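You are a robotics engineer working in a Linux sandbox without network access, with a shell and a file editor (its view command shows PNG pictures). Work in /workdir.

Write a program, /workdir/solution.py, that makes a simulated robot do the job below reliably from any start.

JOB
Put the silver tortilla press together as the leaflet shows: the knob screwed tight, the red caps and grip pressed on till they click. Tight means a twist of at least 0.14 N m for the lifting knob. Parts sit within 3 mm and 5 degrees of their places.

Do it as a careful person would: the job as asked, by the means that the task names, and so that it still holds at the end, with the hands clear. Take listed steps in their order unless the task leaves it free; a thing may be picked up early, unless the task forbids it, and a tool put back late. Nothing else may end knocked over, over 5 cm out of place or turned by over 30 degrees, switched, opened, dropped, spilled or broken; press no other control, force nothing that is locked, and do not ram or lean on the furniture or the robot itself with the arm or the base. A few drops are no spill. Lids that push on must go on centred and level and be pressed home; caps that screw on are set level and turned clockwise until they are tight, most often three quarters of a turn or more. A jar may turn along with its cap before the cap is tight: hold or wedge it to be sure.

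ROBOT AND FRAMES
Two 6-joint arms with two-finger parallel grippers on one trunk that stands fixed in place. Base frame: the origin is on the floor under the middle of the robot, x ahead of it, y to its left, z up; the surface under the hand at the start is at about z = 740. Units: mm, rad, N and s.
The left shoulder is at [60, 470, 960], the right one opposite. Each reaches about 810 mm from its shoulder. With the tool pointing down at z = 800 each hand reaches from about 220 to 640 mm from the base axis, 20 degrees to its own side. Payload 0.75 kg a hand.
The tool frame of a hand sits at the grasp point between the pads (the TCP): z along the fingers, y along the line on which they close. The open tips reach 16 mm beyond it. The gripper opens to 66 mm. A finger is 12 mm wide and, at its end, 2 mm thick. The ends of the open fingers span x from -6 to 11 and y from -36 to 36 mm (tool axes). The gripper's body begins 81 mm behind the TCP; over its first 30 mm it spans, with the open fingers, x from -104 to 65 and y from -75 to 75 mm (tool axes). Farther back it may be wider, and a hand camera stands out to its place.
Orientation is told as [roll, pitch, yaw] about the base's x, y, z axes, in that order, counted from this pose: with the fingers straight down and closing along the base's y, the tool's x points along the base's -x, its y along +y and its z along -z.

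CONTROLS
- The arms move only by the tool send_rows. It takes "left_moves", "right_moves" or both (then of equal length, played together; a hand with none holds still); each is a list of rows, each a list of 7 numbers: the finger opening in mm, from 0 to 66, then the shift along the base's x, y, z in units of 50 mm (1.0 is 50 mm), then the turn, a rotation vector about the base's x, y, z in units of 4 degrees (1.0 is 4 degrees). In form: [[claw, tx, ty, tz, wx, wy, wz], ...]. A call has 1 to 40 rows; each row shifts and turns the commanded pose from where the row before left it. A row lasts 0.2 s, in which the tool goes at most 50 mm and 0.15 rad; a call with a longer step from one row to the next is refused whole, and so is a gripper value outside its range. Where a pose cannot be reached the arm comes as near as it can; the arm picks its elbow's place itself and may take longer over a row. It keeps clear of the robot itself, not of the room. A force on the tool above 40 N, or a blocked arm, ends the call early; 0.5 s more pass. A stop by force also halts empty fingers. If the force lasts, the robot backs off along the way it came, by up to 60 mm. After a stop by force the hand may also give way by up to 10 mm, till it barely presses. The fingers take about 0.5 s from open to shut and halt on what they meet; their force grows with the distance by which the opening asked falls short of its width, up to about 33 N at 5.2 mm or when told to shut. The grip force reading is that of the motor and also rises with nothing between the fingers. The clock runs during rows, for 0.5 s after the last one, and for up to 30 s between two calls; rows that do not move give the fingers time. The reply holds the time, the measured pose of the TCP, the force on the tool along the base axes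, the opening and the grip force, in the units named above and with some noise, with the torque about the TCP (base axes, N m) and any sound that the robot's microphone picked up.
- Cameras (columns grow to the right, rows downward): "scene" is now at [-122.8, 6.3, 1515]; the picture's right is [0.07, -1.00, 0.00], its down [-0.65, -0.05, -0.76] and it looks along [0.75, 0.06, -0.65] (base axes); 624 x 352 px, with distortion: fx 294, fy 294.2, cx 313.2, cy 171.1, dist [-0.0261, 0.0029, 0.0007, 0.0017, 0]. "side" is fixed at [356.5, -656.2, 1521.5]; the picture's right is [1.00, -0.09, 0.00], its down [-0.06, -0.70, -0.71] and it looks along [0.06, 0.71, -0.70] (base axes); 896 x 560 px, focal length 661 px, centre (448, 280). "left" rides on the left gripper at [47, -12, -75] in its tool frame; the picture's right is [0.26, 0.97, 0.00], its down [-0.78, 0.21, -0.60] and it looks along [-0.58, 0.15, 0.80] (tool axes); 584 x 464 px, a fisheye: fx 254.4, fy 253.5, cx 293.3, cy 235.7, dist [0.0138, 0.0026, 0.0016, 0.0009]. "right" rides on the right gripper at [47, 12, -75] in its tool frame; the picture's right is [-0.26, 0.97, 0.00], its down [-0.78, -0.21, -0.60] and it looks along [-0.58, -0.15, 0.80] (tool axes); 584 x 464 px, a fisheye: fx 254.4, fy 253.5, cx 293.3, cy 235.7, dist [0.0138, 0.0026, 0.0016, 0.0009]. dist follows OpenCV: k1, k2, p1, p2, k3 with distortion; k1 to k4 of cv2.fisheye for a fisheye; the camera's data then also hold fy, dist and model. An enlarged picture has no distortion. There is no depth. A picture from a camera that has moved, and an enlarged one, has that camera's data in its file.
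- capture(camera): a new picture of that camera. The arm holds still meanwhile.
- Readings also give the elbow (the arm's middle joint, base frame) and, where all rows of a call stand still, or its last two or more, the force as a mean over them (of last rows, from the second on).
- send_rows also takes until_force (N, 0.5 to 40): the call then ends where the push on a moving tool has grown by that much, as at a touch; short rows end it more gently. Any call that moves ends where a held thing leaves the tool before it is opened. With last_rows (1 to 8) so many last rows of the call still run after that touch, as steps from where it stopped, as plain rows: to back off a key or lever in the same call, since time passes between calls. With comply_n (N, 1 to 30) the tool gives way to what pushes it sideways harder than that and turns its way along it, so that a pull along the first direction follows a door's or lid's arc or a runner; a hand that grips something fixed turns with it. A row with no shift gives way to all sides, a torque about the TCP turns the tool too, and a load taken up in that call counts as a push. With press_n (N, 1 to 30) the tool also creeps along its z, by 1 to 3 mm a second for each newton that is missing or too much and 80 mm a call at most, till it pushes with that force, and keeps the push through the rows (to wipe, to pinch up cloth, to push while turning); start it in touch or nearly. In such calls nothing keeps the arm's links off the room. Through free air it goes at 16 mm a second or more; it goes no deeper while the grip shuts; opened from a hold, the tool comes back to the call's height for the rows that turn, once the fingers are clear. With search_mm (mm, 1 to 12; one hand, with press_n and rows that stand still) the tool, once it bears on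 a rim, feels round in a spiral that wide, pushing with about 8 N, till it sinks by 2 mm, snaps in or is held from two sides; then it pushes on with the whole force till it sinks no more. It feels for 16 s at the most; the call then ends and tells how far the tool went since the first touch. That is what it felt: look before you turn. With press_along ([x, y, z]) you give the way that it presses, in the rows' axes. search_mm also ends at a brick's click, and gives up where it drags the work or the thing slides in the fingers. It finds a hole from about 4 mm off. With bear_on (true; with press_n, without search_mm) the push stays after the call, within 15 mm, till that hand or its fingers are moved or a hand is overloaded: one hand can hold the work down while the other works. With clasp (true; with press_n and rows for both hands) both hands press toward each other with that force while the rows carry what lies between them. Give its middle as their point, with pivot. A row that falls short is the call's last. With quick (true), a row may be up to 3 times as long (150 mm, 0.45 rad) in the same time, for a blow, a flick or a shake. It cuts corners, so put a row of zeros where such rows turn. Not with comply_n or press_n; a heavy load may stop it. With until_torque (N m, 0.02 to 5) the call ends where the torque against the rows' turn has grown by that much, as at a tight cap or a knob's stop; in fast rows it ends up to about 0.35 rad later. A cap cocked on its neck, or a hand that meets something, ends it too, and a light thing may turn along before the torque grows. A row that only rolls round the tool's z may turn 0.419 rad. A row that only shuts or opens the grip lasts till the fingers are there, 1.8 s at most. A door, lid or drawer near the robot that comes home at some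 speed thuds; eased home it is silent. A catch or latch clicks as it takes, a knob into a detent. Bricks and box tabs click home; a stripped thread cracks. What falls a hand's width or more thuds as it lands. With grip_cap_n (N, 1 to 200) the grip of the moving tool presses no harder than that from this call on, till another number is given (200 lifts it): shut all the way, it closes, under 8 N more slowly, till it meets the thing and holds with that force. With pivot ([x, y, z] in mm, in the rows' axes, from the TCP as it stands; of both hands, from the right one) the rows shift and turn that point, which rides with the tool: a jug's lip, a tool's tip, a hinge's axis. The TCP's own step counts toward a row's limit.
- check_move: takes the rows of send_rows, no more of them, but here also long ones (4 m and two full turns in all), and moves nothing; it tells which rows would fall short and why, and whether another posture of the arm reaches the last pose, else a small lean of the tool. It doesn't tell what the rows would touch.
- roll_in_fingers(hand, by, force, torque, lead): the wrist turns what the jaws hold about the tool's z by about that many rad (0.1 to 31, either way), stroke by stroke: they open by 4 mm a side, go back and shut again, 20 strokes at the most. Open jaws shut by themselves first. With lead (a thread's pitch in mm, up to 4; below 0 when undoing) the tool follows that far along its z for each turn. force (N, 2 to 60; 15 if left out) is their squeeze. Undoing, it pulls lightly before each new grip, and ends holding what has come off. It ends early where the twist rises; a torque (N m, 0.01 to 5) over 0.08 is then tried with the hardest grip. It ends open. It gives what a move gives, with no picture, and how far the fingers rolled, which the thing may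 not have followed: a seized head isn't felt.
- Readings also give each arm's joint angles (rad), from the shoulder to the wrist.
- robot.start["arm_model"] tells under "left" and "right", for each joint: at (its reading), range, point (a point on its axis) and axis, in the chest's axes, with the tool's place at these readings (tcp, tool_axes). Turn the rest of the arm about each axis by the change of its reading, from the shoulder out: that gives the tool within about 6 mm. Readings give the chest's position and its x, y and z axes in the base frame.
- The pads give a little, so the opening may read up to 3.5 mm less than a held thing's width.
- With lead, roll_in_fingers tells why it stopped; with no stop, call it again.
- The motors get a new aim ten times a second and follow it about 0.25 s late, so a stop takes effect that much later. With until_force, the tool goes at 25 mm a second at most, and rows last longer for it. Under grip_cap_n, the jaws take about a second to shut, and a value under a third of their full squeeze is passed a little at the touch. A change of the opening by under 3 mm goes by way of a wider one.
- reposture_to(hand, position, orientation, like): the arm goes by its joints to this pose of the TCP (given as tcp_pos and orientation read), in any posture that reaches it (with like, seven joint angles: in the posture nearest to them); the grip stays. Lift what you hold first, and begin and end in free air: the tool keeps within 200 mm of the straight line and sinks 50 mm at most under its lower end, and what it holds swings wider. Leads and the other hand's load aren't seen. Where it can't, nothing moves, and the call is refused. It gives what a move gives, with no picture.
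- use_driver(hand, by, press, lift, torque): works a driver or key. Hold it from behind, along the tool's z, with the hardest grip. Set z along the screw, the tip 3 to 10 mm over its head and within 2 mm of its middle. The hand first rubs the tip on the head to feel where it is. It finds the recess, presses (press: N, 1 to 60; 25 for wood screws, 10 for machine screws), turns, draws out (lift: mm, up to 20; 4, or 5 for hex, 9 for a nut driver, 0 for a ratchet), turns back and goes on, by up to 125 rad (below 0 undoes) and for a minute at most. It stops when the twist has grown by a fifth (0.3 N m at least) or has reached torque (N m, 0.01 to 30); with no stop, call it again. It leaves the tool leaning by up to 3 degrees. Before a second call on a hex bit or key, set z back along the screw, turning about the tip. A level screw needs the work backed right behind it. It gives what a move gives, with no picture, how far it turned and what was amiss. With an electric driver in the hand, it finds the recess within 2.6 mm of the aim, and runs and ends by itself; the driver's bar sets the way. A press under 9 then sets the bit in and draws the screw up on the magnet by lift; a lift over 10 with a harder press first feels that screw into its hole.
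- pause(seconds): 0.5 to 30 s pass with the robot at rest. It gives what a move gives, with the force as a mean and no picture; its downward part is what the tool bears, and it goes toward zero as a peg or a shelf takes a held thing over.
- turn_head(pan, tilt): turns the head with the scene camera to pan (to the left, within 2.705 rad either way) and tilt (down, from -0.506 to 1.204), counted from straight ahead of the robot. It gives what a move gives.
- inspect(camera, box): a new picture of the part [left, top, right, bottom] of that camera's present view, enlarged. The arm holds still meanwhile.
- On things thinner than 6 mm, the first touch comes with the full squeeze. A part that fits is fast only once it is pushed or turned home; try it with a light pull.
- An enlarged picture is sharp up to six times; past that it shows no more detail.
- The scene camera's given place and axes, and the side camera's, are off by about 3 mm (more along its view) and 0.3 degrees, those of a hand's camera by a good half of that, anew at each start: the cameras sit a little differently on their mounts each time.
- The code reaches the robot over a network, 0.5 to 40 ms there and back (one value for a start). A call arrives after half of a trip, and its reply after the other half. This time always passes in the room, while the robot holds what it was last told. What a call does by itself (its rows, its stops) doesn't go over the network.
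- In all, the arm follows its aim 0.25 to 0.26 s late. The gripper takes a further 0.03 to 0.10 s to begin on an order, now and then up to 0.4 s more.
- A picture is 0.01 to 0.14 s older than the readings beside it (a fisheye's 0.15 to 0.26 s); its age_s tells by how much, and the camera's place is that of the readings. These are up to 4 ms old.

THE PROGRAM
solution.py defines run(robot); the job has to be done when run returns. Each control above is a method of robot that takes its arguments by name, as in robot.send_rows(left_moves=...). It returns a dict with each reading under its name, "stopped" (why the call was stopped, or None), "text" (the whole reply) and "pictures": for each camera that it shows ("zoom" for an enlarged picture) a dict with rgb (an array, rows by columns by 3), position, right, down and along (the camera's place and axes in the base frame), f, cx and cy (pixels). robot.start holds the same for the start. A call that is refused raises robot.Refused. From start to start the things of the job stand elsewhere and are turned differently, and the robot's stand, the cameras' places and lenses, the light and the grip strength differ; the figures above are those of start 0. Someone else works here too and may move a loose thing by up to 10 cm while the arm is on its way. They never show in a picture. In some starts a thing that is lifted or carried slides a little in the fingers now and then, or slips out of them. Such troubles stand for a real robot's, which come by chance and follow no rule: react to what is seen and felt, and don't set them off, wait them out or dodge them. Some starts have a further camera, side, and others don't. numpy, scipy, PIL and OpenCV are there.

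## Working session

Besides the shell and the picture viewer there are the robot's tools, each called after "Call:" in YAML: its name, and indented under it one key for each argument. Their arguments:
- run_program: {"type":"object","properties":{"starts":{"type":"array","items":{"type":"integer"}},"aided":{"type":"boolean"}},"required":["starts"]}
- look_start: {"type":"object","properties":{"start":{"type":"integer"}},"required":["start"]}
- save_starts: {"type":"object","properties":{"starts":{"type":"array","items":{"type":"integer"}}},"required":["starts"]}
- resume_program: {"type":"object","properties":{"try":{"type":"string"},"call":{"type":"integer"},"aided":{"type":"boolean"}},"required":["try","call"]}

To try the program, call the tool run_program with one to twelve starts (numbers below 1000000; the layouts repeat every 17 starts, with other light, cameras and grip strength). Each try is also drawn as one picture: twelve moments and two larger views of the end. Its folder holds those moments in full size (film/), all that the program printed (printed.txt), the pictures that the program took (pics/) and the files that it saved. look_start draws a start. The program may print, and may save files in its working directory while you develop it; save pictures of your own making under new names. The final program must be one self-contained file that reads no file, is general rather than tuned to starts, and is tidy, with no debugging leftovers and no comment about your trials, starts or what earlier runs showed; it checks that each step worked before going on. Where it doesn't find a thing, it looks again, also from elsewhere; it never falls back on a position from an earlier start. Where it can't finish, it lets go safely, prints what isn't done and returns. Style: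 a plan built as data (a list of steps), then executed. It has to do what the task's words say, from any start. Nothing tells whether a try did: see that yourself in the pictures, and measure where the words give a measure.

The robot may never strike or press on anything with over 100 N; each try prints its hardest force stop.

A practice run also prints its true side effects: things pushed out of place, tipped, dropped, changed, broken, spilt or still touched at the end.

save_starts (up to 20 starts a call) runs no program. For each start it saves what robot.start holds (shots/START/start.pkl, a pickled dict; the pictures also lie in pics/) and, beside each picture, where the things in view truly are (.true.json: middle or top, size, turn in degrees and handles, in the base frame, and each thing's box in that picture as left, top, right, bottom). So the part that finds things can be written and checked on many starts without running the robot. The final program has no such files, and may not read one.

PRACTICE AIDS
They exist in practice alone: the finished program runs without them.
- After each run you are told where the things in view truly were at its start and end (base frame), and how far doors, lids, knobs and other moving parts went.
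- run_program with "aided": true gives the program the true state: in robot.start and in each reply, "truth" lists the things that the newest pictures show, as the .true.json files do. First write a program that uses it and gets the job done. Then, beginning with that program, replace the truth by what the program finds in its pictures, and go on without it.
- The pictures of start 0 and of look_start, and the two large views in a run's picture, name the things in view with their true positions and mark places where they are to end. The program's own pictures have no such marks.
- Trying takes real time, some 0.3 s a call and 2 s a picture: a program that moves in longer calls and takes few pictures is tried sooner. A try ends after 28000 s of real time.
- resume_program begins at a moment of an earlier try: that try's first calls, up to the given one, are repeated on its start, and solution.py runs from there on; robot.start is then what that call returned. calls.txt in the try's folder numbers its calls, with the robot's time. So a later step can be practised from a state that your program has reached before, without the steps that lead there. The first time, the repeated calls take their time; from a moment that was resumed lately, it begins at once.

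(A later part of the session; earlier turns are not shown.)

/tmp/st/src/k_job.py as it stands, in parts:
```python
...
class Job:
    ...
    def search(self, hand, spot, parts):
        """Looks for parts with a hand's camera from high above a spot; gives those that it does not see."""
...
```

```bash
cd /workdir; p(){ awk -v a=$2 -v b=$3 '{n=substr($1,2)+0; if(n>=a&&n<=b) print}' runs/048_start$1/log.txt | cut -c1-250; }; p 84 632 673 | tail -42; echo; p 79 425 470 | tail -40
```

```text
[634 851/2241]    look rl 32 ok base:0.42/233 upper:0.56/189 lower:0.57/77 pin:0.52/55 cap:0.55/49 (-1.7 0.6 1.2) (14.5 11.4 -12.0) tool (-10.2 -6.3 8.5 1.4 -1.6 2.2) (2.0 2.9 -2.4 -0.2 2.0 -0.8)  slip(-2.7 -0.0 -0.3 0.4 2.0 0.3)
[634 851/2241]     error (3.0 -9.6 17.2) mid (3.0 -9.4 17.2) base (333,-57,740 y-94 t1)
[636 856/2251]   steer (0.0 0.0 17.5) -> (0.4 0.2 17.1)
[639 857/2257]    look rl 3 ok base:0.42/242 upper:0.61/189 lower:0.63/70 pin:0.53/57 cap:0.49/56 (0.0 0.1 -0.1) (1.8 2.9 -1.0) tool (-10.7 -7.6 7.7 2.1 -1.2 3.1) (1.3 4.2 -1.8 0.3 2.0 -1.2)  slip(-2.6 0.1 -0.3 0.4 1.4 0.3)
[639 857/2260]    look rl 15 FAIL base:0.36/213 upper:0.62/187 lower:0.59/58 pin:0.19/53 cap:0.48/57 (0.0 0.0 0.0) (0.0 0.0 0.0) tool (-10.7 -7.6 7.7 2.1 -1.2 3.1) (1.3 4.2 -1.8 0.3 2.0 -1.2)  slip(-2.6 0.1 -0.3 0.4 1.4 0.3)
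[639 857/2260]     error (2.3 -1.2 18.0) mid (2.2 -1.0 18.0) base (333,-57,740 y-93 t1)
[643 863/2273]   steer (0.0 0.0 14.5) -> (0.0 0.2 14.8)
[644 864/2276]   push (-0.0 -0.1 5.8) -> (-0.1 1.4 7.2)
[645 866/2279]   push (0.1 -1.0 1.0) -> (-0.6 1.8 3.3)
[648 867/2286]    look rl 3 ok base:0.46/240 upper:0.61/186 lower:0.58/71 pin:0.51/57 cap:0.50/54 (0.8 -0.0 0.3) (-2.9 3.5 7.0) tool (-8.6 -8.9 0.3 2.9 -0.7 3.4) (-1.4 5.5 -2.6 0.4 1.9 -1.8)  slip(-1.8 0.1 -0.0 0.4 1.4 0.2)
[648 867/2286]     error (2.0 -0.7 12.9) mid (1.9 -0.5 12.9) base (332,-55,740 y-93 t0)
[653 872/2298]   steer (0.0 0.0 14.5) -> (0.7 0.1 14.4)
[654 873/2301]   push (-0.5 -0.1 5.4) -> (-0.2 0.4 5.8)
[655 874/2303]   push (0.1 -0.3 1.0) -> (0.5 0.6 1.4)
[658 875/2310]    look rl 3 ok base:0.47/236 upper:0.61/185 lower:0.75/69 pin:0.54/38 cap:0.55/48 (-0.6 -0.2 -0.2) (-0.2 1.5 2.7) tool (-7.8 -9.5 -2.0 3.3 -1.1 3.8) (-3.3 6.2 -3.2 0.5 2.1 -2.3)  slip(-2.4 -0.1 -0.2 0.3 1.3 0.2)
[658 875/2310]     error (2.1 -0.8 5.3) mid (2.0 -0.6 5.3) base (332,-55,740 y-92 t0)
[659 877/2314]   squeeze 3 -> (1.9 -1.5 4.6) False
[660 878/2317]   squeeze 6 -> (1.8 -1.5 4.4) False
[661 879/2319]   squeeze 9 -> (1.9 -1.7 4.1) False
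[662 880/2322]   squeeze 12 -> (1.8 -2.0 4.2) False
[663 881/2324]   squeeze 3 -> (1.6 -2.1 4.5) False
[664 882/2327]   squeeze 3 -> (1.6 -2.2 4.5) False
[665 884/2330]   squeeze 6 -> (1.8 -2.4 4.4) False
[666 885/2332]   squeeze 9 -> (2.1 -2.7 4.2) False
[667 886/2335]   squeeze 12 -> (2.6 -2.9 4.0) False
[668 887/2338]   squeeze 15 -> (3.0 -3.1 3.7) False
[669 888/2341]   squeeze 18 -> (3.4 -3.5 3.4) False
[670 889/2345]   squeeze 3 -> (3.5 -3.5 3.7) False
[671 890/2348]   squeeze 1 -> (3.6 -3.6 3.8) False
[673 892/2352] TROUBLE the right fingers shut to 0 mm, not 22 @ press_on click pinch

[425 627/1816]    look lr 3 ok base:0.65/327 upper:0.58/293 lower:0.54/99 pin:0.58/63 cap:0.57/68 (0.2 -0.2 0.1) (-0.0 -0.4 0.2) tool (-0.7 0.0 -1.6 -0.4 -0.2 2.1) (1.5 -0.0 1.5 -0.6 0.9 0.4)  slip(1.1 0.0 -4.4 0.0 1.1 -0.1)
[425 627/1816]     error (1.4 1.0 17.0) mid (1.6 1.0 17.0) base (431,84,746 y89 t6)
[430 632/1828]   steer (0.0 0.0 14.5) -> (-0.0 -0.0 14.4)
[431 633/1831]   push (0.0 0.0 5.4) -> (0.9 -0.4 8.1)
[432 634/1834]   push (-0.6 0.3 1.0) -> (0.2 0.6 3.4)
[435 635/1841]    look lr 3 ok base:0.63/284 upper:0.59/301 lower:0.51/92 pin:0.70/38 cap:0.59/61 (0.2 0.2 0.1) (-0.3 0.1 -0.2) tool (-0.4 0.0 -1.2 -0.3 -0.2 2.1) (1.1 0.1 1.6 -0.5 0.9 0.5)  slip(1.6 0.2 -4.3 0.0 -0.2 0.0)
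[435 635/1841]     error (0.6 0.6 2.0) mid (0.9 0.6 2.0) base (432,84,746 y89 t6)
[436 637/1845]   squeeze 3 -> (1.1 -0.3 -0.4) False
[437 638/1848]   squeeze 6 -> (1.3 -0.0 -1.1) False
[438 639/1851]   squeeze 9 -> (1.1 0.1 -0.9) False
[439 640/1854]   squeeze 12 -> (1.1 0.2 -1.0) False
[440 642/1858]   squeeze 3 -> (1.0 0.0 -0.7) False
[441 643/1861]   squeeze 1 -> (1.1 0.3 -0.6) False
[446 648/1873]   squeeze 3 -> (1.5 -0.3 -0.7) False
[447 649/1876]   squeeze 6 -> (1.6 -0.3 -0.7) False
[448 650/1879]   squeeze 9 -> (1.6 -0.3 -0.7) False
[449 651/1883]   squeeze 12 -> (1.4 -0.2 -0.7) False
[450 652/1887]   squeeze 15 -> (1.5 -0.2 -0.7) False
[451 654/1890]   squeeze 18 -> (1.5 -0.2 -0.8) False
[452 655/1894]   squeeze 3 -> (1.5 -0.2 -0.7) False
[453 656/1897]   squeeze 1 -> (1.6 -0.1 -0.6) False
[458 661/1909]   squeeze 3 -> (2.4 0.0 -0.7) False
[459 662/1913]   squeeze 6 -> (2.4 0.1 -0.7) False
[460 663/1916]   squeeze 9 -> (2.5 0.1 -0.7) False
[461 664/1919]   squeeze 12 -> (2.3 0.2 -0.6) False
[462 665/1922]   squeeze 15 -> (2.3 0.2 -0.7) False
[463 666/1926]   ! send_rows stopped: stopped in row 3 (right hand): the held thing left the tool; the commanded pose is now the measured one heard: None 
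[463 666/1926]   squeeze 18 -> (6.2 -4.3 -10.0) False
[464 667/1929]   squeeze 3 -> (6.5 -4.0 -10.3) False
[465 669/1931]   squeeze 1 -> (6.6 -4.2 -10.3) False
[469 674/1947] TROUBLE the right fingers shut to 0 mm, not 22 @ press_on click pinch
```

```bash
cd /workdir; p(){ awk -v a=$2 -v b=$3 '{n=substr($1,2)+0; if(n>=a&&n<=b) print}' runs/048_start$1/log.txt | cut -c1-250; }; p 79 535 573 | tail -36; echo; p 81 560 604 | tail -36; echo; p 84 1240 1280 | tail -34; cat dev/mont.py
```

```text
[536 773/2148]   pinched w20.4 off (0.7 -0.2 0.0 -0.3 0.2 0.3)
[539 774/2163]    look lr 32 ok base:0.60/259 upper:0.58/304 lower:0.55/93 pin:0.68/52 cap:0.47/50 (-3.3 0.2 -3.1) (0.6 -0.5 0.5) tool (-0.5 0.1 -1.0 0.2 -0.4 2.0) (1.5 -0.3 1.7 -0.6 0.6 0.3)  slip(-4.5 0.1 -2.8 -0.4 4.8 0.3)
[539 774/2163]     error (-3.0 0.1 1.6) mid (-3.8 0.3 1.5) base (429,82,746 y92 t6)
[540 778/2172]   squeeze 3 -> (-3.0 -0.2 1.6) False
[541 780/2175]   squeeze 6 -> (-2.9 -0.2 1.5) False
[542 781/2178]   squeeze 9 -> (-2.8 -0.1 1.4) False
[543 782/2181]   squeeze 12 -> (-2.8 -0.0 1.2) False
[544 783/2184]   squeeze 3 -> (-2.7 -0.1 1.3) False
[545 784/2187]   squeeze 1 -> (-2.7 0.1 1.3) False
[550 790/2203]   squeeze 3 -> (-2.7 -0.1 1.3) False
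[551 792/2206]   squeeze 6 -> (-2.7 0.0 1.2) False
[552 793/2209]   squeeze 9 -> (-2.7 -0.0 1.2) False
[553 794/2213]   squeeze 12 -> (-2.7 -0.2 1.4) False
[554 795/2216]   squeeze 15 -> (-2.8 -0.1 1.3) False
[555 796/2219]   squeeze 18 -> (-2.7 -0.1 1.1) False
[556 797/2222]   squeeze 3 -> (-2.7 -0.3 1.3) False
[557 798/2225]   squeeze 1 -> (-2.8 -0.1 1.3) False
[562 804/2237]   squeeze 3 -> (-2.6 0.7 1.1) False
[563 805/2241]   squeeze 6 -> (-2.7 0.8 1.0) False
[564 806/2244]   squeeze 9 -> (-2.7 0.7 0.9) False
[565 807/2247]   squeeze 12 -> (-2.6 0.7 0.8) False
[566 808/2250]   squeeze 15 -> (-2.7 0.7 0.7) False
[567 810/2253]   squeeze 18 -> (-2.7 0.6 0.5) False
[568 811/2255]   squeeze 21 -> (-2.6 0.6 0.3) False
[569 812/2258]   squeeze 24 -> (-2.5 0.6 0.1) False
[570 813/2261]   squeeze 3 -> (-2.5 0.4 0.2) False
[571 814/2264]   squeeze 1 -> (-2.6 0.5 0.1) False
[573 816/2268] TROUBLE the left fingers shut to 7 mm, not 22 @ press_on click pinch

[560 804/2219]   squeeze 1 -> (-0.1 -0.9 -0.8) False
[565 809/2231]   squeeze 3 -> (-0.5 -0.3 -0.7) False
[566 810/2234]   squeeze 6 -> (-0.6 -0.3 -0.7) False
[567 811/2237]   squeeze 9 -> (-0.6 -0.3 -0.7) False
[568 812/2240]   squeeze 12 -> (-0.5 -0.2 -0.8) False
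[569 814/2243]   squeeze 15 -> (-0.5 -0.4 -0.8) False
[570 815/2246]   squeeze 18 -> (-0.4 -0.2 -0.9) False
[571 816/2249]   squeeze 3 -> (-0.4 -0.2 -0.8) False
[572 817/2252]   squeeze 1 -> (-0.6 -0.7 -0.3) False
[577 822/2264]   squeeze 3 -> (0.0 0.3 -0.7) False
[578 823/2267]   squeeze 6 -> (-0.0 0.3 -0.7) False
[579 824/2270]   squeeze 9 -> (-0.0 0.2 -0.7) False
[580 825/2273]   squeeze 12 -> (-0.0 0.3 -1.0) False
[581 826/2276]   squeeze 15 -> (-0.0 0.3 -1.0) False
[582 827/2280]   squeeze 18 -> (0.5 0.5 -1.7) False
[583 828/2283]   squeeze 21 -> (0.6 0.6 -1.7) False
[584 830/2287]   squeeze 24 -> (0.6 0.6 -1.8) False
[585 831/2290]   squeeze 3 -> (0.6 0.4 -1.7) False
[586 832/2293]   squeeze 1 -> (0.2 0.4 -1.7) False
[591 837/2305]   squeeze 3 -> (0.1 -0.3 -1.5) False
[592 838/2308]   squeeze 6 -> (0.1 -0.3 -1.5) False
[593 839/2311]   squeeze 9 -> (0.2 -0.3 -1.5) False
[594 840/2314]   squeeze 12 -> (0.3 0.2 -1.9) False
[595 841/2317]   squeeze 15 -> (0.3 0.2 -1.8) False
[596 842/2321]   squeeze 18 -> (0.3 0.4 -1.8) False
[597 843/2324]   squeeze 21 -> (0.2 0.4 -1.8) False
[598 844/2327]   squeeze 24 -> (0.3 0.4 -1.7) False
[599 846/2331]   squeeze 27 -> (0.4 0.5 -1.7) False
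[600 846/2333]   ! send_rows stopped: stopped in row 2 (left hand): the force on the tool passed its limit at 43 N (the readings are from after the stop); the commanded pose is now the measured one heard: None 
[600 846/2333]   squeeze 30 -> (0.3 0.7 -1.5) False
[601 848/2336]   squeeze 3 -> (1.0 -0.6 -1.2) False
[602 849/2340]   squeeze 1 -> (1.1 -0.3 -1.4) False
[604 850/2344] TROUBLE the left fingers shut to 26 mm, not 22 @ press_on click pinch

[1243 1660/3937]   squeeze 3 -> (1.0 -0.6 0.6) False
[1244 1661/3940]   squeeze 6 -> (1.1 -0.7 0.5) False
[1245 1662/3943]   squeeze 9 -> (1.1 -0.7 0.4) False
[1246 1663/3946]   squeeze 12 -> (1.3 -0.8 0.3) False
[1247 1665/3950]   squeeze 15 -> (1.3 -0.8 0.2) False
[1248 1666/3954]   squeeze 18 -> (1.2 -0.6 -0.6) False
[1249 1667/3958]   squeeze 3 -> (1.2 -0.5 -0.8) False
[1250 1668/3961]   squeeze 1 -> (1.2 -0.4 -0.7) False
[1255 1673/3973]   squeeze 3 -> (1.1 -0.6 -0.8) False
[1256 1674/3977]   squeeze 6 -> (1.2 -0.6 -0.9) False
[1257 1675/3980]   squeeze 9 -> (1.1 -0.6 -0.9) False
[1258 1676/3984]   squeeze 12 -> (1.1 -0.7 -0.9) False
[1259 1677/3988]   squeeze 15 -> (1.2 -0.7 -1.0) False
[1260 1678/3992]   squeeze 18 -> (1.1 -0.9 -1.0) False
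[1261 1679/3996]   squeeze 21 -> (1.1 -0.9 -1.0) False
[1262 1681/4000]   squeeze 24 -> (1.1 -1.1 -1.1) False
[1263 1682/4003]   squeeze 3 -> (1.2 -0.7 -1.1) False
[1264 1683/4007]   squeeze 1 -> (1.2 -0.5 -1.1) False
[1269 1688/4021]   squeeze 3 -> (1.1 -0.7 -1.1) False
[1270 1689/4025]   squeeze 6 -> (1.0 -0.8 -1.1) False
[1271 1690/4028]   squeeze 9 -> (1.0 -0.8 -1.1) False
[1272 1691/4031]   squeeze 12 -> (1.0 -0.9 -1.1) False
[1273 1692/4035]   squeeze 15 -> (1.0 -0.9 -1.2) False
[1274 1694/4038]   squeeze 18 -> (1.0 -1.0 -1.2) False
[1275 1695/4041]   squeeze 21 -> (1.1 -1.2 -0.9) False
[1276 1696/4045]   ! send_rows stopped: stopped in row 3 (right hand): the force on the tool passed its limit at 40 N (the readings are from after the stop); the commanded pose is now the measured one heard: None 
[1276 1696/4045]   squeeze 24 -> (1.1 -0.8 -1.0) False
[1277 1697/4048]   squeeze 3 -> (1.1 -1.0 -0.9) False
[1278 1698/4051]   squeeze 1 -> (1.2 -0.9 -1.0) False
[1280 1700/4057] TROUBLE the right fingers shut to 28 mm, not 22 @ press_on click pinch
import cv2,sys,numpy as np
def mont(files,out,cols=2,w=896,label=True):
    ims=[]
    for f in files:
        i=cv2.imread(f) if isinstance(f,str) else f
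        i=cv2.resize(i,(w,int(w*i.shape[0]/i.shape[1])),interpolation=cv2.INTER_AREA if i.shape[1]>w else cv2.INTER_CUBIC)
        if label and isinstance(f,str): cv2.putText(i,'/'.join(f.split('/')[-3:]).replace('pics/',''),(4,14),0,0.45,(0,255,255),1)
        ims.append(i)
    H=max(i.shape[0] for i in ims)
    ims=[np.pad(i,((0,H-i.shape[0]),(0,0),(0,0))) for i in ims]
    while len(ims)%cols: ims.append(ims[0]*0)
    cv2.imwrite(out,np.vstack([np.hstack(ims[k:k+cols]) for k in range(0,len(ims),cols)]))
if __name__=='__main__':
    mont(sys.argv[3:],'/workdir/pics/a.png',int(sys.argv[1]),int(sys.argv[2]))
```

```bash
cd /workdir; p(){ awk -v a=$2 -v b=$3 '{n=substr($1,2)+0; if(n>=a&&n<=b) print}' runs/048_start$1/log.txt | cut -c1-250; }; p 81 530 559 | tail -24;echo ...; p 81 604 665 | head -32; echo; p 84 1225 1242 | tail -14; echo ...; p 84 1280 1345 | head -32; grep -n 'def hear' -A8 src/k_room.py
```

```text
[531 775/2132]     pin slid (0.0 0.0 -1.0 0.0 0.0 0.0)
[531 775/2132]    look r 3 ok base:0.59/244 upper:0.53/175 lower:0.63/90 pin:0.72/50 (-0.2 -1.2 -0.3) tool (-0.2 0.9 1.3 0.9 0.9 -3.3) 
[537 782/2143]   pinched w20.7 off (-1.1 -0.9 -1.4 0.1 0.3 0.1)
[540 783/2154]    look lr 32 ok base:0.65/353 upper:0.59/301 lower:0.60/135 pin:0.54/94 cap:0.57/61 (-1.0 0.2 -1.8) (-4.4 -3.4 -4.6) tool (3.0 0.3 -0.8 -1.6 -0.3 -0.3) (-0.4 0.9 2.2 0.9 1.3 -3.6)  slip(-1.0 0.2 -5.6 -0.3 2.9 0.3)
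[540 783/2154]     error (0.5 -1.7 34.3) mid (-0.1 -1.5 34.3) base (433,84,746 y89 t6)
[541 787/2164]   steer (0.0 0.0 17.5) -> (-0.6 -0.3 17.4)
[544 788/2171]    look lr 3 ok base:0.64/322 upper:0.57/280 lower:0.60/100 pin:0.52/80 cap:0.62/56 (-0.0 -0.3 0.1) (-0.2 -0.3 -0.1) tool (3.0 0.7 -0.6 -1.5 -0.4 -0.2) (-0.5 0.8 2.3 1.0 1.4 -3.6)  slip(-1.1 -0.2 -5.4 -0.1 3.0 0.0)
[544 788/2171]     error (0.5 0.4 16.5) mid (0.6 0.3 16.5) base (433,84,746 y89 t6)
[549 793/2184]   steer (0.0 0.0 14.5) -> (-0.2 -0.5 14.6)
[550 795/2188]   push (0.2 0.4 5.6) -> (-0.5 0.4 7.1)
[551 796/2191]   push (0.3 -0.3 1.0) -> (-0.7 -0.3 3.0)
[554 797/2198]    look lr 3 ok base:0.59/283 upper:0.60/292 lower:0.54/94 pin:0.63/51 cap:0.58/55 (0.1 0.3 0.4) (-0.3 -0.2 0.5) tool (3.0 0.8 -0.7 -1.4 -0.5 -0.1) (-0.5 0.7 2.2 1.1 1.5 -3.6)  slip(-0.5 0.2 -5.2 -0.0 0.7 0.0)
[554 797/2198]     error (-0.8 -1.4 1.9) mid (-0.4 -1.5 1.9) base (433,84,746 y89 t6)
[555 798/2202]   squeeze 3 -> (-0.4 -1.0 0.3) False
[556 800/2206]   squeeze 6 -> (0.0 -1.2 -0.7) False
[557 801/2210]   squeeze 9 -> (0.1 -1.0 -0.9) False
[558 802/2213]   squeeze 12 -> (-0.1 -1.0 -0.9) False
[559 803/2216]   squeeze 3 -> (-0.2 -0.9 -0.9) False
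...
[604 850/2344] TROUBLE the left fingers shut to 26 mm, not 22 @ press_on click pinch
[622 868/2396]  survey base(434,84,746 y90 t5) lever(498,628,768 y179 t2) pin(512,-77,752 y2 t2) grip(348,749,740 y30 t0) knob(450,349,751 y45 t0) cap(657,-173,740 y10 t0) drift (2.8 2.9 0.0)
[628 882/2417]    look lr 32 ok base:0.54/629 upper:0.64/566 lower:0.63/207 pin:0.86/60 cap:0.82/47 (0.4 -1.2 -0.7) (1.7 2.6 0.6) tool (-0.3 -0.3 -0.4 -0.7 0.6 -0.9) (0.3 -2.4 4.1 2.3 -0.3 -3.4) 
[628 882/2418]   over; misfits upper(0.3 0.2) lower(0.6 0.1) pin(1.1 0.9) cap(1.3 0.0)
[629 890/2426]  take left cap (319,112,779 y90 t89) s40 c0.8
[633 896/2436]    look l 32 ok base:0.63/139 upper:0.61/275 lower:0.58/37 pin:0.85/34 cap:0.78/62 (-3.5 -2.7 2.4) tool (1.1 0.6 -0.2 -0.8 -0.1 -0.5) 
[636 900/2443]    look l 3 ok base:0.60/109 upper:0.62/218 lower:0.53/25 pin:0.86/32 cap:0.74/62 (-0.4 -0.4 -0.5) tool (1.8 0.5 -0.4 -0.9 -0.3 -0.4) 
[638 903/2446]   pinched w20.7 off (0.5 -0.1 0.6 0.1 0.2 -0.1)
[638 903/2446]  take right pin (321,122,776 y-90 t90) s-75 c0.3
[642 909/2465]     pin slid (0.0 0.0 -1.0 0.0 0.0 0.0)
[642 909/2465]    look r 32 ok base:0.56/287 upper:0.61/206 lower:0.59/95 pin:0.75/51 (-1.7 0.9 -2.2) tool (-0.7 -0.6 1.3 0.6 0.6 -3.4) 
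[645 913/2478]     pin slid (0.0 0.0 -1.0 0.0 0.0 0.0)
[645 913/2478]    look r 3 ok base:0.59/253 upper:0.58/176 lower:0.60/84 pin:0.72/51 (0.2 -1.0 -0.6) tool (-0.8 -0.1 1.9 0.9 1.0 -3.7) 
[650 918/2493]   pinched w20.7 off (-0.6 -1.0 -0.5 0.1 -0.2 0.3)
[653 919/2509]    look lr 32 ok base:0.61/269 upper:0.59/308 lower:0.49/92 pin:0.66/60 cap:0.44/43 (4.4 -0.1 1.1) (-1.4 -0.4 -1.0) tool (2.8 0.6 -0.4 -1.1 -0.5 -0.4) (-1.0 -0.1 2.8 1.1 1.4 -3.8)  slip(2.6 -0.0 1.7 0.3 7.4 -0.2)
[653 919/2509]     error (1.9 0.1 -5.3) mid (0.7 0.0 -5.4) base (435,84,746 y89 t6)
[654 923/2519]   squeeze 3 -> (2.0 -0.3 -5.5) False
[655 924/2522]   ! send_rows stopped: None heard: snap 
[655 924/2522]   squeeze 6 -> (2.7 -0.3 -6.3) True
[656 925/2525]   squeeze 3 -> (2.8 -0.3 -6.4) True
[659 926/2535]    look lr 3 ok base:0.61/270 upper:0.60/309 lower:0.53/96 pin:0.64/56 cap:0.46/40 (-0.9 -0.0 -0.5) (0.1 0.0 -0.1) tool (2.7 0.6 -0.3 -1.1 -0.6 -0.4) (-1.0 -0.1 2.9 1.2 1.5 -3.9)  slip(1.5 0.1 1.3 0.7 8.3 -0.6)
[659 926/2542]    look lr 15 FAIL base:0.60/270 upper:0.59/309 lower:0.51/77 pin:0.65/56 cap:0.42/54 (0.0 0.0 0.0) (0.0 0.0 0.0) tool (2.7 0.6 -0.3 -1.1 -0.6 -0.4) (-1.0 -0.1 2.9 1.2 1.5 -3.9)  slip(1.5 0.1 1.3 0.7 8.3 -0.6)
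[659 926/2542]     error (2.0 -0.3 -5.8) mid (0.7 -0.4 -5.9) base (435,84,746 y89 t6)
[660 931/2553]   squeeze 1 -> (2.7 -1.4 -6.5) True

[1225 1641/3884]     error (0.6 -0.7 20.7) mid (0.9 -0.9 20.7) base (333,-62,740 y-93 t0)
[1227 1644/3890]   steer (0.0 0.0 14.5) -> (-0.4 0.9 15.2)
[1228 1646/3893]   push (0.3 -0.6 6.2) -> (-1.3 0.0 9.8)
[1229 1647/3897]   push (0.9 -0.0 1.0) -> (-1.4 0.2 7.2)
[1232 1648/3903]    look rl 3 ok base:0.63/326 upper:0.68/113 lower:0.72/94 lever:0.64/114 pin:0.56/40 pin:0.00/0 knob:0.76/35 cap:0.00/0 cap:0.75/41 (0.3 0.2 -0.4) (-0.1 1.6 1.1) tool (-10.3 -9.0 -7.5 1.9 -4.4 6.1) (-0.0 4.9 0.4 0.2 0.4 -1.2)  slip(
[1232 1648/3903]     error (-1.2 -0.2 7.2) mid (-1.5 0.0 7.2) base (332,-62,740 y-93 t0)
[1233 1650/3908]   squeeze 3 -> (0.4 0.2 0.8) False
[1234 1651/3911]   squeeze 6 -> (0.0 -0.1 0.8) False
[1235 1652/3914]   squeeze 9 -> (0.0 -0.3 0.6) False
[1236 1653/3918]   ! send_rows stopped: None heard: snap 
[1236 1653/3918]   squeeze 12 -> (0.5 -0.2 0.4) True
[1237 1654/3921]   ! send_rows stopped: None heard: pop 
[1237 1654/3921]   squeeze 3 -> (0.4 -0.1 0.5) False
[1238 1655/3924]   squeeze 1 -> (0.6 -0.2 1.3) False
...
[1280 1700/4057] TROUBLE the right fingers shut to 28 mm, not 22 @ press_on click pinch
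[1294 1716/4091]  survey base(334,-59,740 y-92 t0) grip(328,245,752 y-30 t89) drift (-1.6 4.7 0.0)
[1299 1726/4110]    look lr 32 ok base:0.57/447 upper:0.60/413 lower:0.66/224 lever:0.57/226 pin:0.80/37 pin:0.75/66 knob:0.70/137 cap:0.75/23 cap:0.77/34 (0.6 0.2 0.9) (3.5 1.8 -0.2) tool (0.6 0.7 0.7 0.4 -0.7 -1.5) (-2.3 4.3 -8.5 -3.8 -1.7 5.1) 
[1299 1726/4110]   over; misfits upper(1.3 0.2) lower(1.4 0.2) lever(1.2 0.8) pin(0.3 0.6) pin(1.6 0.2) knob(0.3 0.1) cap(2.2 0.0) cap(0.3 0.0)
[1300 1735/4120]  take right cap (222,-79,820 y-93 t89) s-48 c2.2
[1303 1739/4127]    look r 32 ok base:0.57/268 upper:0.73/98 lower:0.65/87 lever:0.56/46 pin:0.60/18 pin:0.00/0 knob:0.00/1 cap:0.00/0 cap:0.86/60 (15.6 7.9 4.0) tool (-5.9 -1.1 -6.6 0.3 -3.1 4.0) 
[1306 1744/4133]    look r 3 ok base:0.54/213 upper:0.72/70 lower:0.65/88 lever:0.57/38 pin:0.64/12 pin:0.00/0 knob:0.00/0 cap:0.00/0 cap:0.84/61 (-1.9 -0.0 -0.1) tool (-5.6 -1.0 -7.2 -0.1 -3.3 4.4) 
[1310 1748/4139]   pinched w20.6 off (0.7 0.0 -0.0 0.2 -0.0 0.1)
[1310 1748/4139]  take left pin (216,-95,819 y89 t91) s75 c0.4
[1314 1755/4160]     pin slid (0.0 0.0 -0.5 0.0 0.0 0.0)
[1314 1755/4160]    look l 32 ok base:0.51/173 upper:0.49/91 lower:0.74/44 lever:0.60/117 pin:0.65/63 pin:0.00/0 knob:0.89/61 cap:0.00/0 (-3.0 -10.0 -6.0) tool (0.2 4.2 -1.2 0.3 0.6 -1.3) 
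[1318 1760/4175]     pin slid (0.0 0.0 0.5 0.0 0.0 0.0)
[1318 1760/4175]    look l 3 ok base:0.54/151 upper:0.74/48 lower:0.70/25 lever:0.59/117 pin:0.68/54 pin:0.00/0 knob:0.81/36 cap:0.00/0 (-0.1 -0.6 -0.2) tool (-0.0 4.2 -0.3 0.2 0.5 -1.2) 
[1320 1763/4182]   pinched w20.6 off (0.5 1.3 0.5 -0.5 -0.1 0.0)
[1323 1764/4189]    look rl 32 ok base:0.62/330 upper:0.70/114 lower:0.71/64 lever:0.61/118 pin:0.66/46 pin:0.00/0 knob:0.71/31 cap:0.00/0 cap:0.76/53 (-0.9 -0.0 -0.7) (1.9 5.6 2.3) tool (-7.4 -3.8 -7.2 0.5 -4.4 5.2) (1.3 6.5 0.9 0.2 1.1 -1.7)  slip(
[1323 1764/4189]     error (-2.1 0.7 1.3) mid (-2.3 0.5 1.3) base (330,-61,740 y-93 t0)
[1324 1768/4196]   squeeze 3 -> (-2.1 0.5 1.3) False
[1325 1769/4200]   ! send_rows stopped: None heard: snap 
[1325 1769/4200]   squeeze 6 -> (-1.2 0.7 -0.3) True
[1326 1770/4202]   squeeze 3 -> (-1.1 0.5 -0.6) True
[1329 1771/4208]    look rl 3 ok base:0.60/325 upper:0.61/122 lower:0.68/101 lever:0.65/117 pin:0.57/45 pin:0.00/0 knob:0.76/32 cap:0.00/0 cap:0.76/53 (-0.2 -0.1 0.5) (0.0 -0.2 0.1) tool (-7.2 -3.9 -7.3 0.4 -4.7 5.3) (1.0 6.5 1.2 0.3 1.3 -1.7)  slip(
[1329 1771/4209]     error (-0.4 0.2 -0.8) mid (-0.9 0.1 -0.8) base (330,-61,740 y-93 t0)
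[1330 1773/4213]   squeeze 1 -> (0.3 0.4 -1.8) True
[1339 1780/4224]    look rl 15 ok base:0.55/378 upper:0.71/132 lower:0.66/107 lever:0.59/158 pin:0.80/63 pin:0.00/0 knob:0.86/48 cap:0.00/0 cap:0.81/97 (0.9 -2.1 -0.1) tool (-8.1 -3.1 -7.5 0.2 -4.8 5.3) (1.4 6.2 1.5 0.6 1.2 -1.8) 
[1339 1780/4224]   left; misfits upper(1.5 0.1) lower(2.2 0.7) lever(0.4 0.3) pin(0.8 0.3) pin(0.0 0.0) knob(1.9 0.2) cap(0.0 0.0) cap(1.2 0.2)
[1339 1780/4224] STEP 11 press the grip on the lever
[1340 1785/4230]  take left grip (327,244,752 y-30 t89) s90 c0.3
[1343 1790/4237]    look l 32 ok grip:0.91/89 (-11.7 -1.7 4.5) tool (4.8 2.4 -3.4 0.0 1.3 -1.6) 
109:    def hear(self, sounds):
110-        """A part snaps as it goes home, and pops as it comes out again."""
111-        home, out = max(sounds.rfind('snap'), sounds.rfind('click')), sounds.rfind('pop')
112-        self.latched = self.latched if home == out else home > out
113-
114-    def lay_out(self, T):
115-        """T: the middle of the board at floor level, y along its length. The rest of the bench is laid out by it."""
116-        self.board.T = T
117-        leaflet = Solid(300.0).prism((-205, 205), [(-180, TABLE), (-375, TABLE), (-375, 1040), (-345, 1040)], T=turn(90))
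```

```bash
cd /workdir; for d in runs/04[68]_start*; do echo -n "$(basename $d): "; awk '/STEP/{printf "| "} /squeeze .* True/{ if(!t) printf "%s@%s(n%d) ", $4, $8, n; t=1; n=0} /squeeze .* False/{n++; t=0} /TROUBLE.*(click|press_on$)/{printf "T(n%d) ", n; n=0}' $d/log.txt | tr -s '| ' | sed 's/| //g'; echo; done; python3 dev/mont.py 1 1500 runs/048_start84/ov/0658.jpg runs/048_start79/ov/0435.jpg
```

```text
046_start67: 3@-0.5)(n0) 6@-1.3)(n1) 9@3.3)(n2) 
046_start68: 9@-1.8)(n2) 6@-1.1)(n1) 9@3.0)(n2) 
046_start69: 9@-2.5)(n2) 9@3.2)(n2) 
046_start70: 9@-1.5)(n2) 9@3.8)(n2) 
046_start71: 12@0.0)(n3) 12@-1.1)(n3) 9@1.6)(n2) 
046_start72: 9@-1.3)(n2) 6@-1.1)(n1) 9@1.5)(n2) 
046_start73: 9@-2.6)(n2) 12@-1.1)(n3) 
046_start74: 
046_start75: 6@-0.7)(n1) 6@-0.5)(n1) 9@2.5)(n2) 
046_start76: 6@-0.9)(n1) 9@1.9)(n2) 
046_start77: 9@-3.1)(n2) 6@-1.5)(n1) 12@2.4)(n3) 
046_start78: 9@-1.8)(n2) 9@2.5)(n2) 
048_start79: T(n22) T(n24) 9@-0.5)(n2) 12@0.9)(n3) 
048_start80: 6@-2.9)(n1) 6@-1.4)(n1) 9@3.1)(n2) 
048_start81: T(n36) 6@-6.3)(n1) 6@-0.6)(n1) 9@2.7)(n2) 
048_start82: 6@-3.1)(n1) 9@-0.1)(n2) 9@3.7)(n2) 
048_start83: 12@-3.1)(n3) 9@3.4)(n2) 
048_start84: T(n13) 12@-0.3)(n3) 12@0.4)(n3) T(n30) 6@-0.3)(n1) 9@2.4)(n2) 
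048_start85: 6@-2.6)(n1) 6@-1.4)(n1) 9@3.2)(n2) 
048_start86: 
048_start87: T(n37) 6@-2.3)(n1) 6@-1.3)(n1) 9@4.5)(n2) 
048_start88: 6@-1.1)(n1) 
048_start90: 6@-3.3)(n1) 9@-2.8)(n2) 9@4.6)(n2) 
048_start93: 6@-4.1)(n1) 6@-2.9)(n1) 9@2.8)(n2) 
```

View /workdir/pics/a.png

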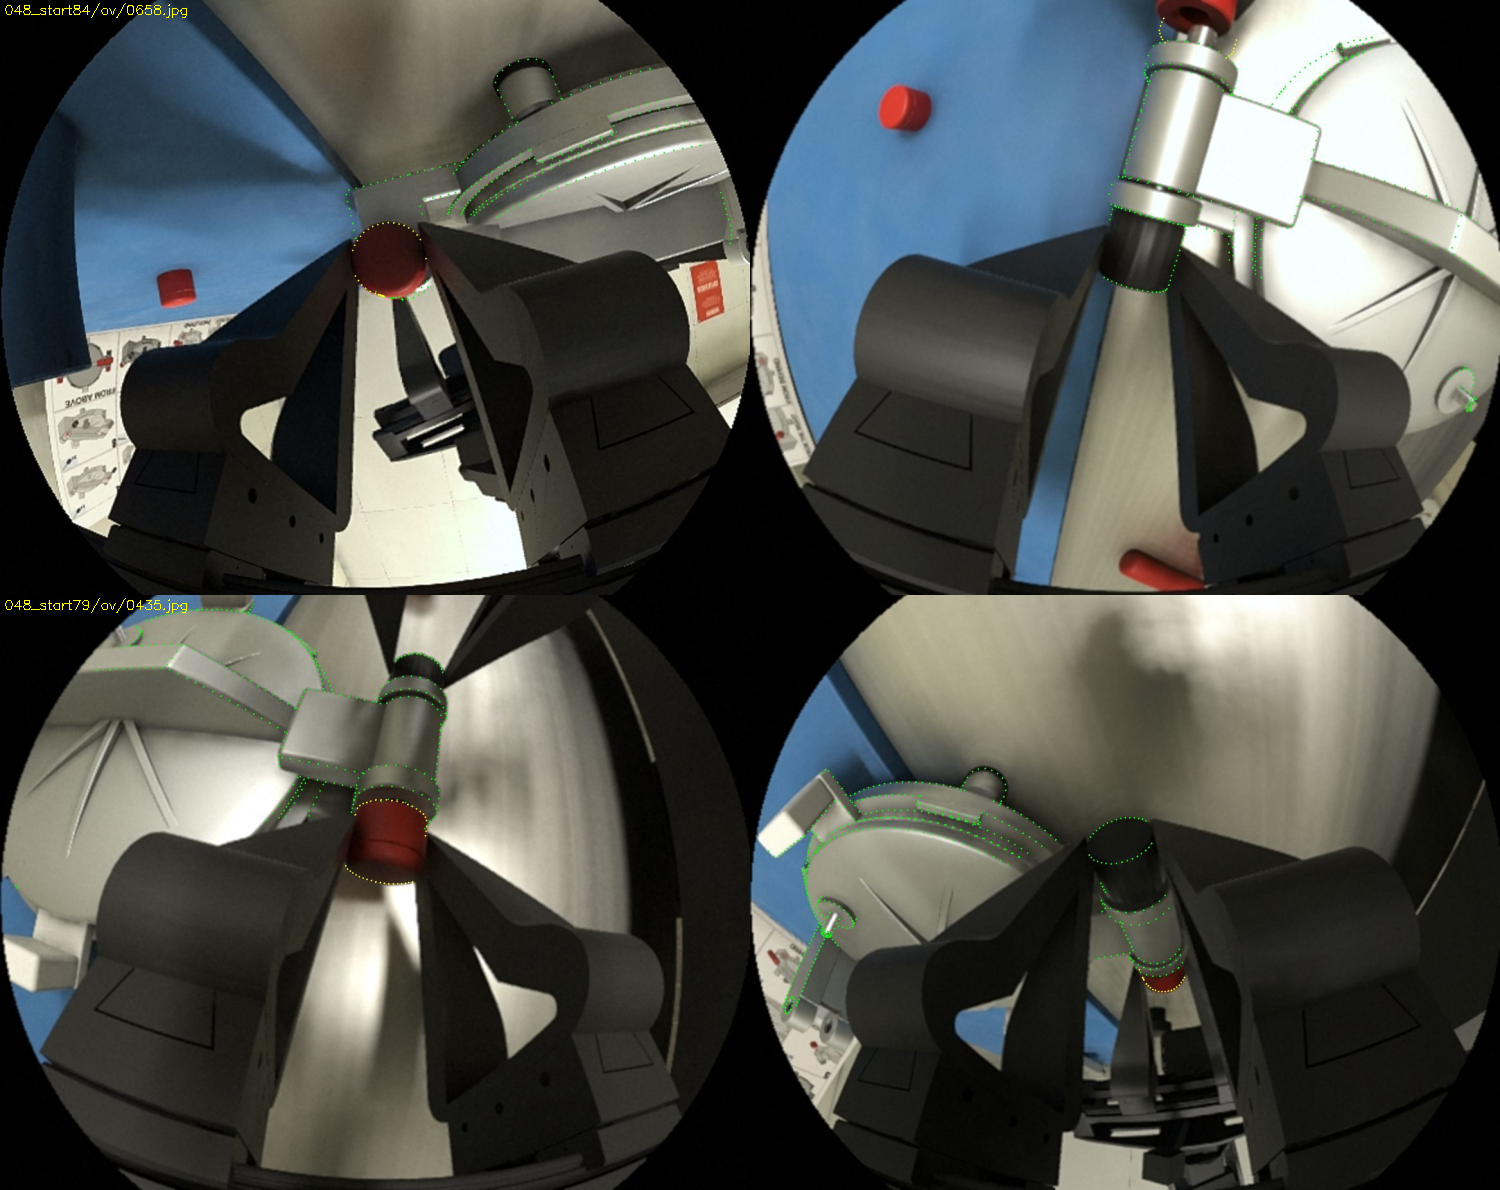

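```bash
cd /workdir; python3 - <<'E'
import glob,re,os
for d in sorted(glob.glob('runs/0[234]*_start*')):
    f=d+'/log.txt'
    if not os.path.exists(f): continue
    seq=[];out=[];slip='';step=''
    def flush():
        global seq
        if seq:
            n=next((i for i,(a,b) in enumerate(seq) if b),None)
            if n is None or n>3 or not seq[-1][1]: out.append(f"{step} {'X' if n is None else str(n)+':'+seq[n][0]}/{len(seq)}{'' if seq[-1][1] or n is None else 'pop'} {s0}")
            else: ok.append((step,s0))
        seq=[]
    ok=globals().setdefault('ok',[])
    for l in open(f):
        m=re.search(r'squeeze (\S+) -> .* (True|False)',l)
        if m:
            if not seq: s0=slip
            seq.append((m[1],m[2]=='True'))
        elif 'TROUBLE' in l or 'STEP' in l or 'left;' in l:
            flush()
            if 'STEP' in l: step=l.split('STEP ')[1].split()[0]
        elif 'slip(' in l: slip=l[l.index('slip('):].strip()
    flush()
    if out: print(d[5:],out)
import numpy as np
z=np.array([[float(x) for x in s[5:s.index(')')].split()] for st,s in ok if st in('4','10') and s]); print(len(z)); print(np.sort(z[:,2]).tolist()); print(np.sort(z[:,0]).tolist())
E
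```

```text
042_start3 ['4 5:18/7 slip(-0.1 0.7 -2.7 1.0 2.2 -1.0)']
042_start5 ['4 4:15/6 slip(-2.4 0.5 1.2 0.4 -3.2 0.3)']
043_start0 ['10 5:18/9 slip(0.7 -0.1 -2.6 -0.3 1.3 0.4)', '11 11:1/12 slip(1.6 0.4 0.2 0.1 -7.5 -0.2)']
043_start11 ['10 11:1/12 slip(3.8 1.3 -4.8 0.2 1.2 -0.4)']
043_start3 ['10 X/9 slip(3.0 1.1 -4.2 0.6 -1.2 0.7)']
043_start6 ['4 11:1/12 slip(2.7 1.4 -5.4 0.0 -1.8 -0.1)']
044_start34 ['10 X/21 slip(1.7 -2.7 -4.5 -1.1 2.8 1.2)']
044_start45 ['10 6:21/20pop slip(2.1 -0.2 -3.8 0.6 -0.3 -0.4)']
044_start49 ['10 14:15/17pop slip(0.6 -0.3 -4.5 1.0 -1.2 -1.0)', '11 4:15/7 slip(-6.2 0.7 -0.0 0.0 9.9 -1.0)']
045_start53 ['4 X/6 slip(2.6 -0.3 -4.4 -0.4 -4.2 -0.5)', '4 X/37 slip(-0.2 0.1 0.2 0.3 -1.8 0.3)']
045_start56 ['11 9:15/12 slip(1.6 -0.1 0.8 0.0 2.0 -0.2)']
045_start58 ['11 7:6/10 slip(-0.2 0.3 -2.5 0.0 0.1 -0.1)']
048_start79 ['4 X/22 slip(1.6 0.2 -4.3 0.0 -0.2 0.0)', '4 X/24 slip(-4.5 0.1 -2.8 -0.4 4.8 0.3)']
048_start81 ['4 X/36 slip(-0.5 0.2 -5.2 -0.0 0.7 0.0)']
048_start84 ['4 X/13 slip(-2.4 -0.1 -0.2 0.3 1.3 0.2)', '10 3:12/34pop slip(0.2 0.5 -6.2 -0.2 4.5 -0.4)']
048_start87 ['4 X/37 slip(3.6 0.1 -2.6 0.6 -6.9 0.6)']
86
[-5.6, -5.5, -5.1, -5.0, -4.7, -4.7, -4.5, -4.5, -4.5, -4.5, -4.4, -4.4, -4.2, -4.1, -4.0, -4.0, -4.0, -3.9, -3.8, -3.6, -3.5, -3.5, -3.3, -3.3, -3.3, -3.2, -3.2, -3.2, -3.2, -3.1, -3.1, -3.1, -3.1, -3.0, -2.9, -2.9, -2.8, -2.8, -2.8, -2.8, -2.8, -2.7, -2.7, -2.6, -2.5, -2.4, -2.4, -2.4, -2.2, -2.2, -2.0, -2.0, -2.0, -2.0, -1.9, -1.9, -1.8, -1.8, -1.7, -1.6, -1.6, -1.4, -1.3, -1.3, -1.3, -1.2, -1.1, -1.1, -0.7, -0.7, -0.6, -0.4, -0.4, -0.2, -0.1, -0.1, 0.1, 0.2, 0.4, 0.5, 0.5, 1.1, 1.4, 1.7, 1.8, 2.1]
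[-4.3, -2.4, -2.3, -2.3, -2.2, -1.7, -1.3, -1.0, -0.9, -0.8, -0.7, -0.6, -0.5, -0.5, -0.4, 0.0, 0.0, 0.2, 0.2, 0.2, 0.3, 0.4, 0.4, 0.4, 0.5, 0.5, 0.5, 0.6, 0.6, 0.8, 0.8, 0.8, 0.9, 0.9, 0.9, 0.9, 0.9, 0.9, 0.9, 0.9, 1.0, 1.0, 1.0, 1.0, 1.0, 1.1, 1.1, 1.1, 1.1, 1.2, 1.3, 1.3, 1.3, 1.3, 1.3, 1.4, 1.4, 1.4, 1.5, 1.5, 1.5, 1.5, 1.5, 1.5, 1.6, 1.7, 1.7, 1.8, 1.9, 2.0, 2.0, 2.1, 2.1, 2.2, 2.2, 2.3, 2.3, 2.5, 2.5, 2.6, 2.7, 3.8, 4.2, 4.3, 4.3, 4.8]
```

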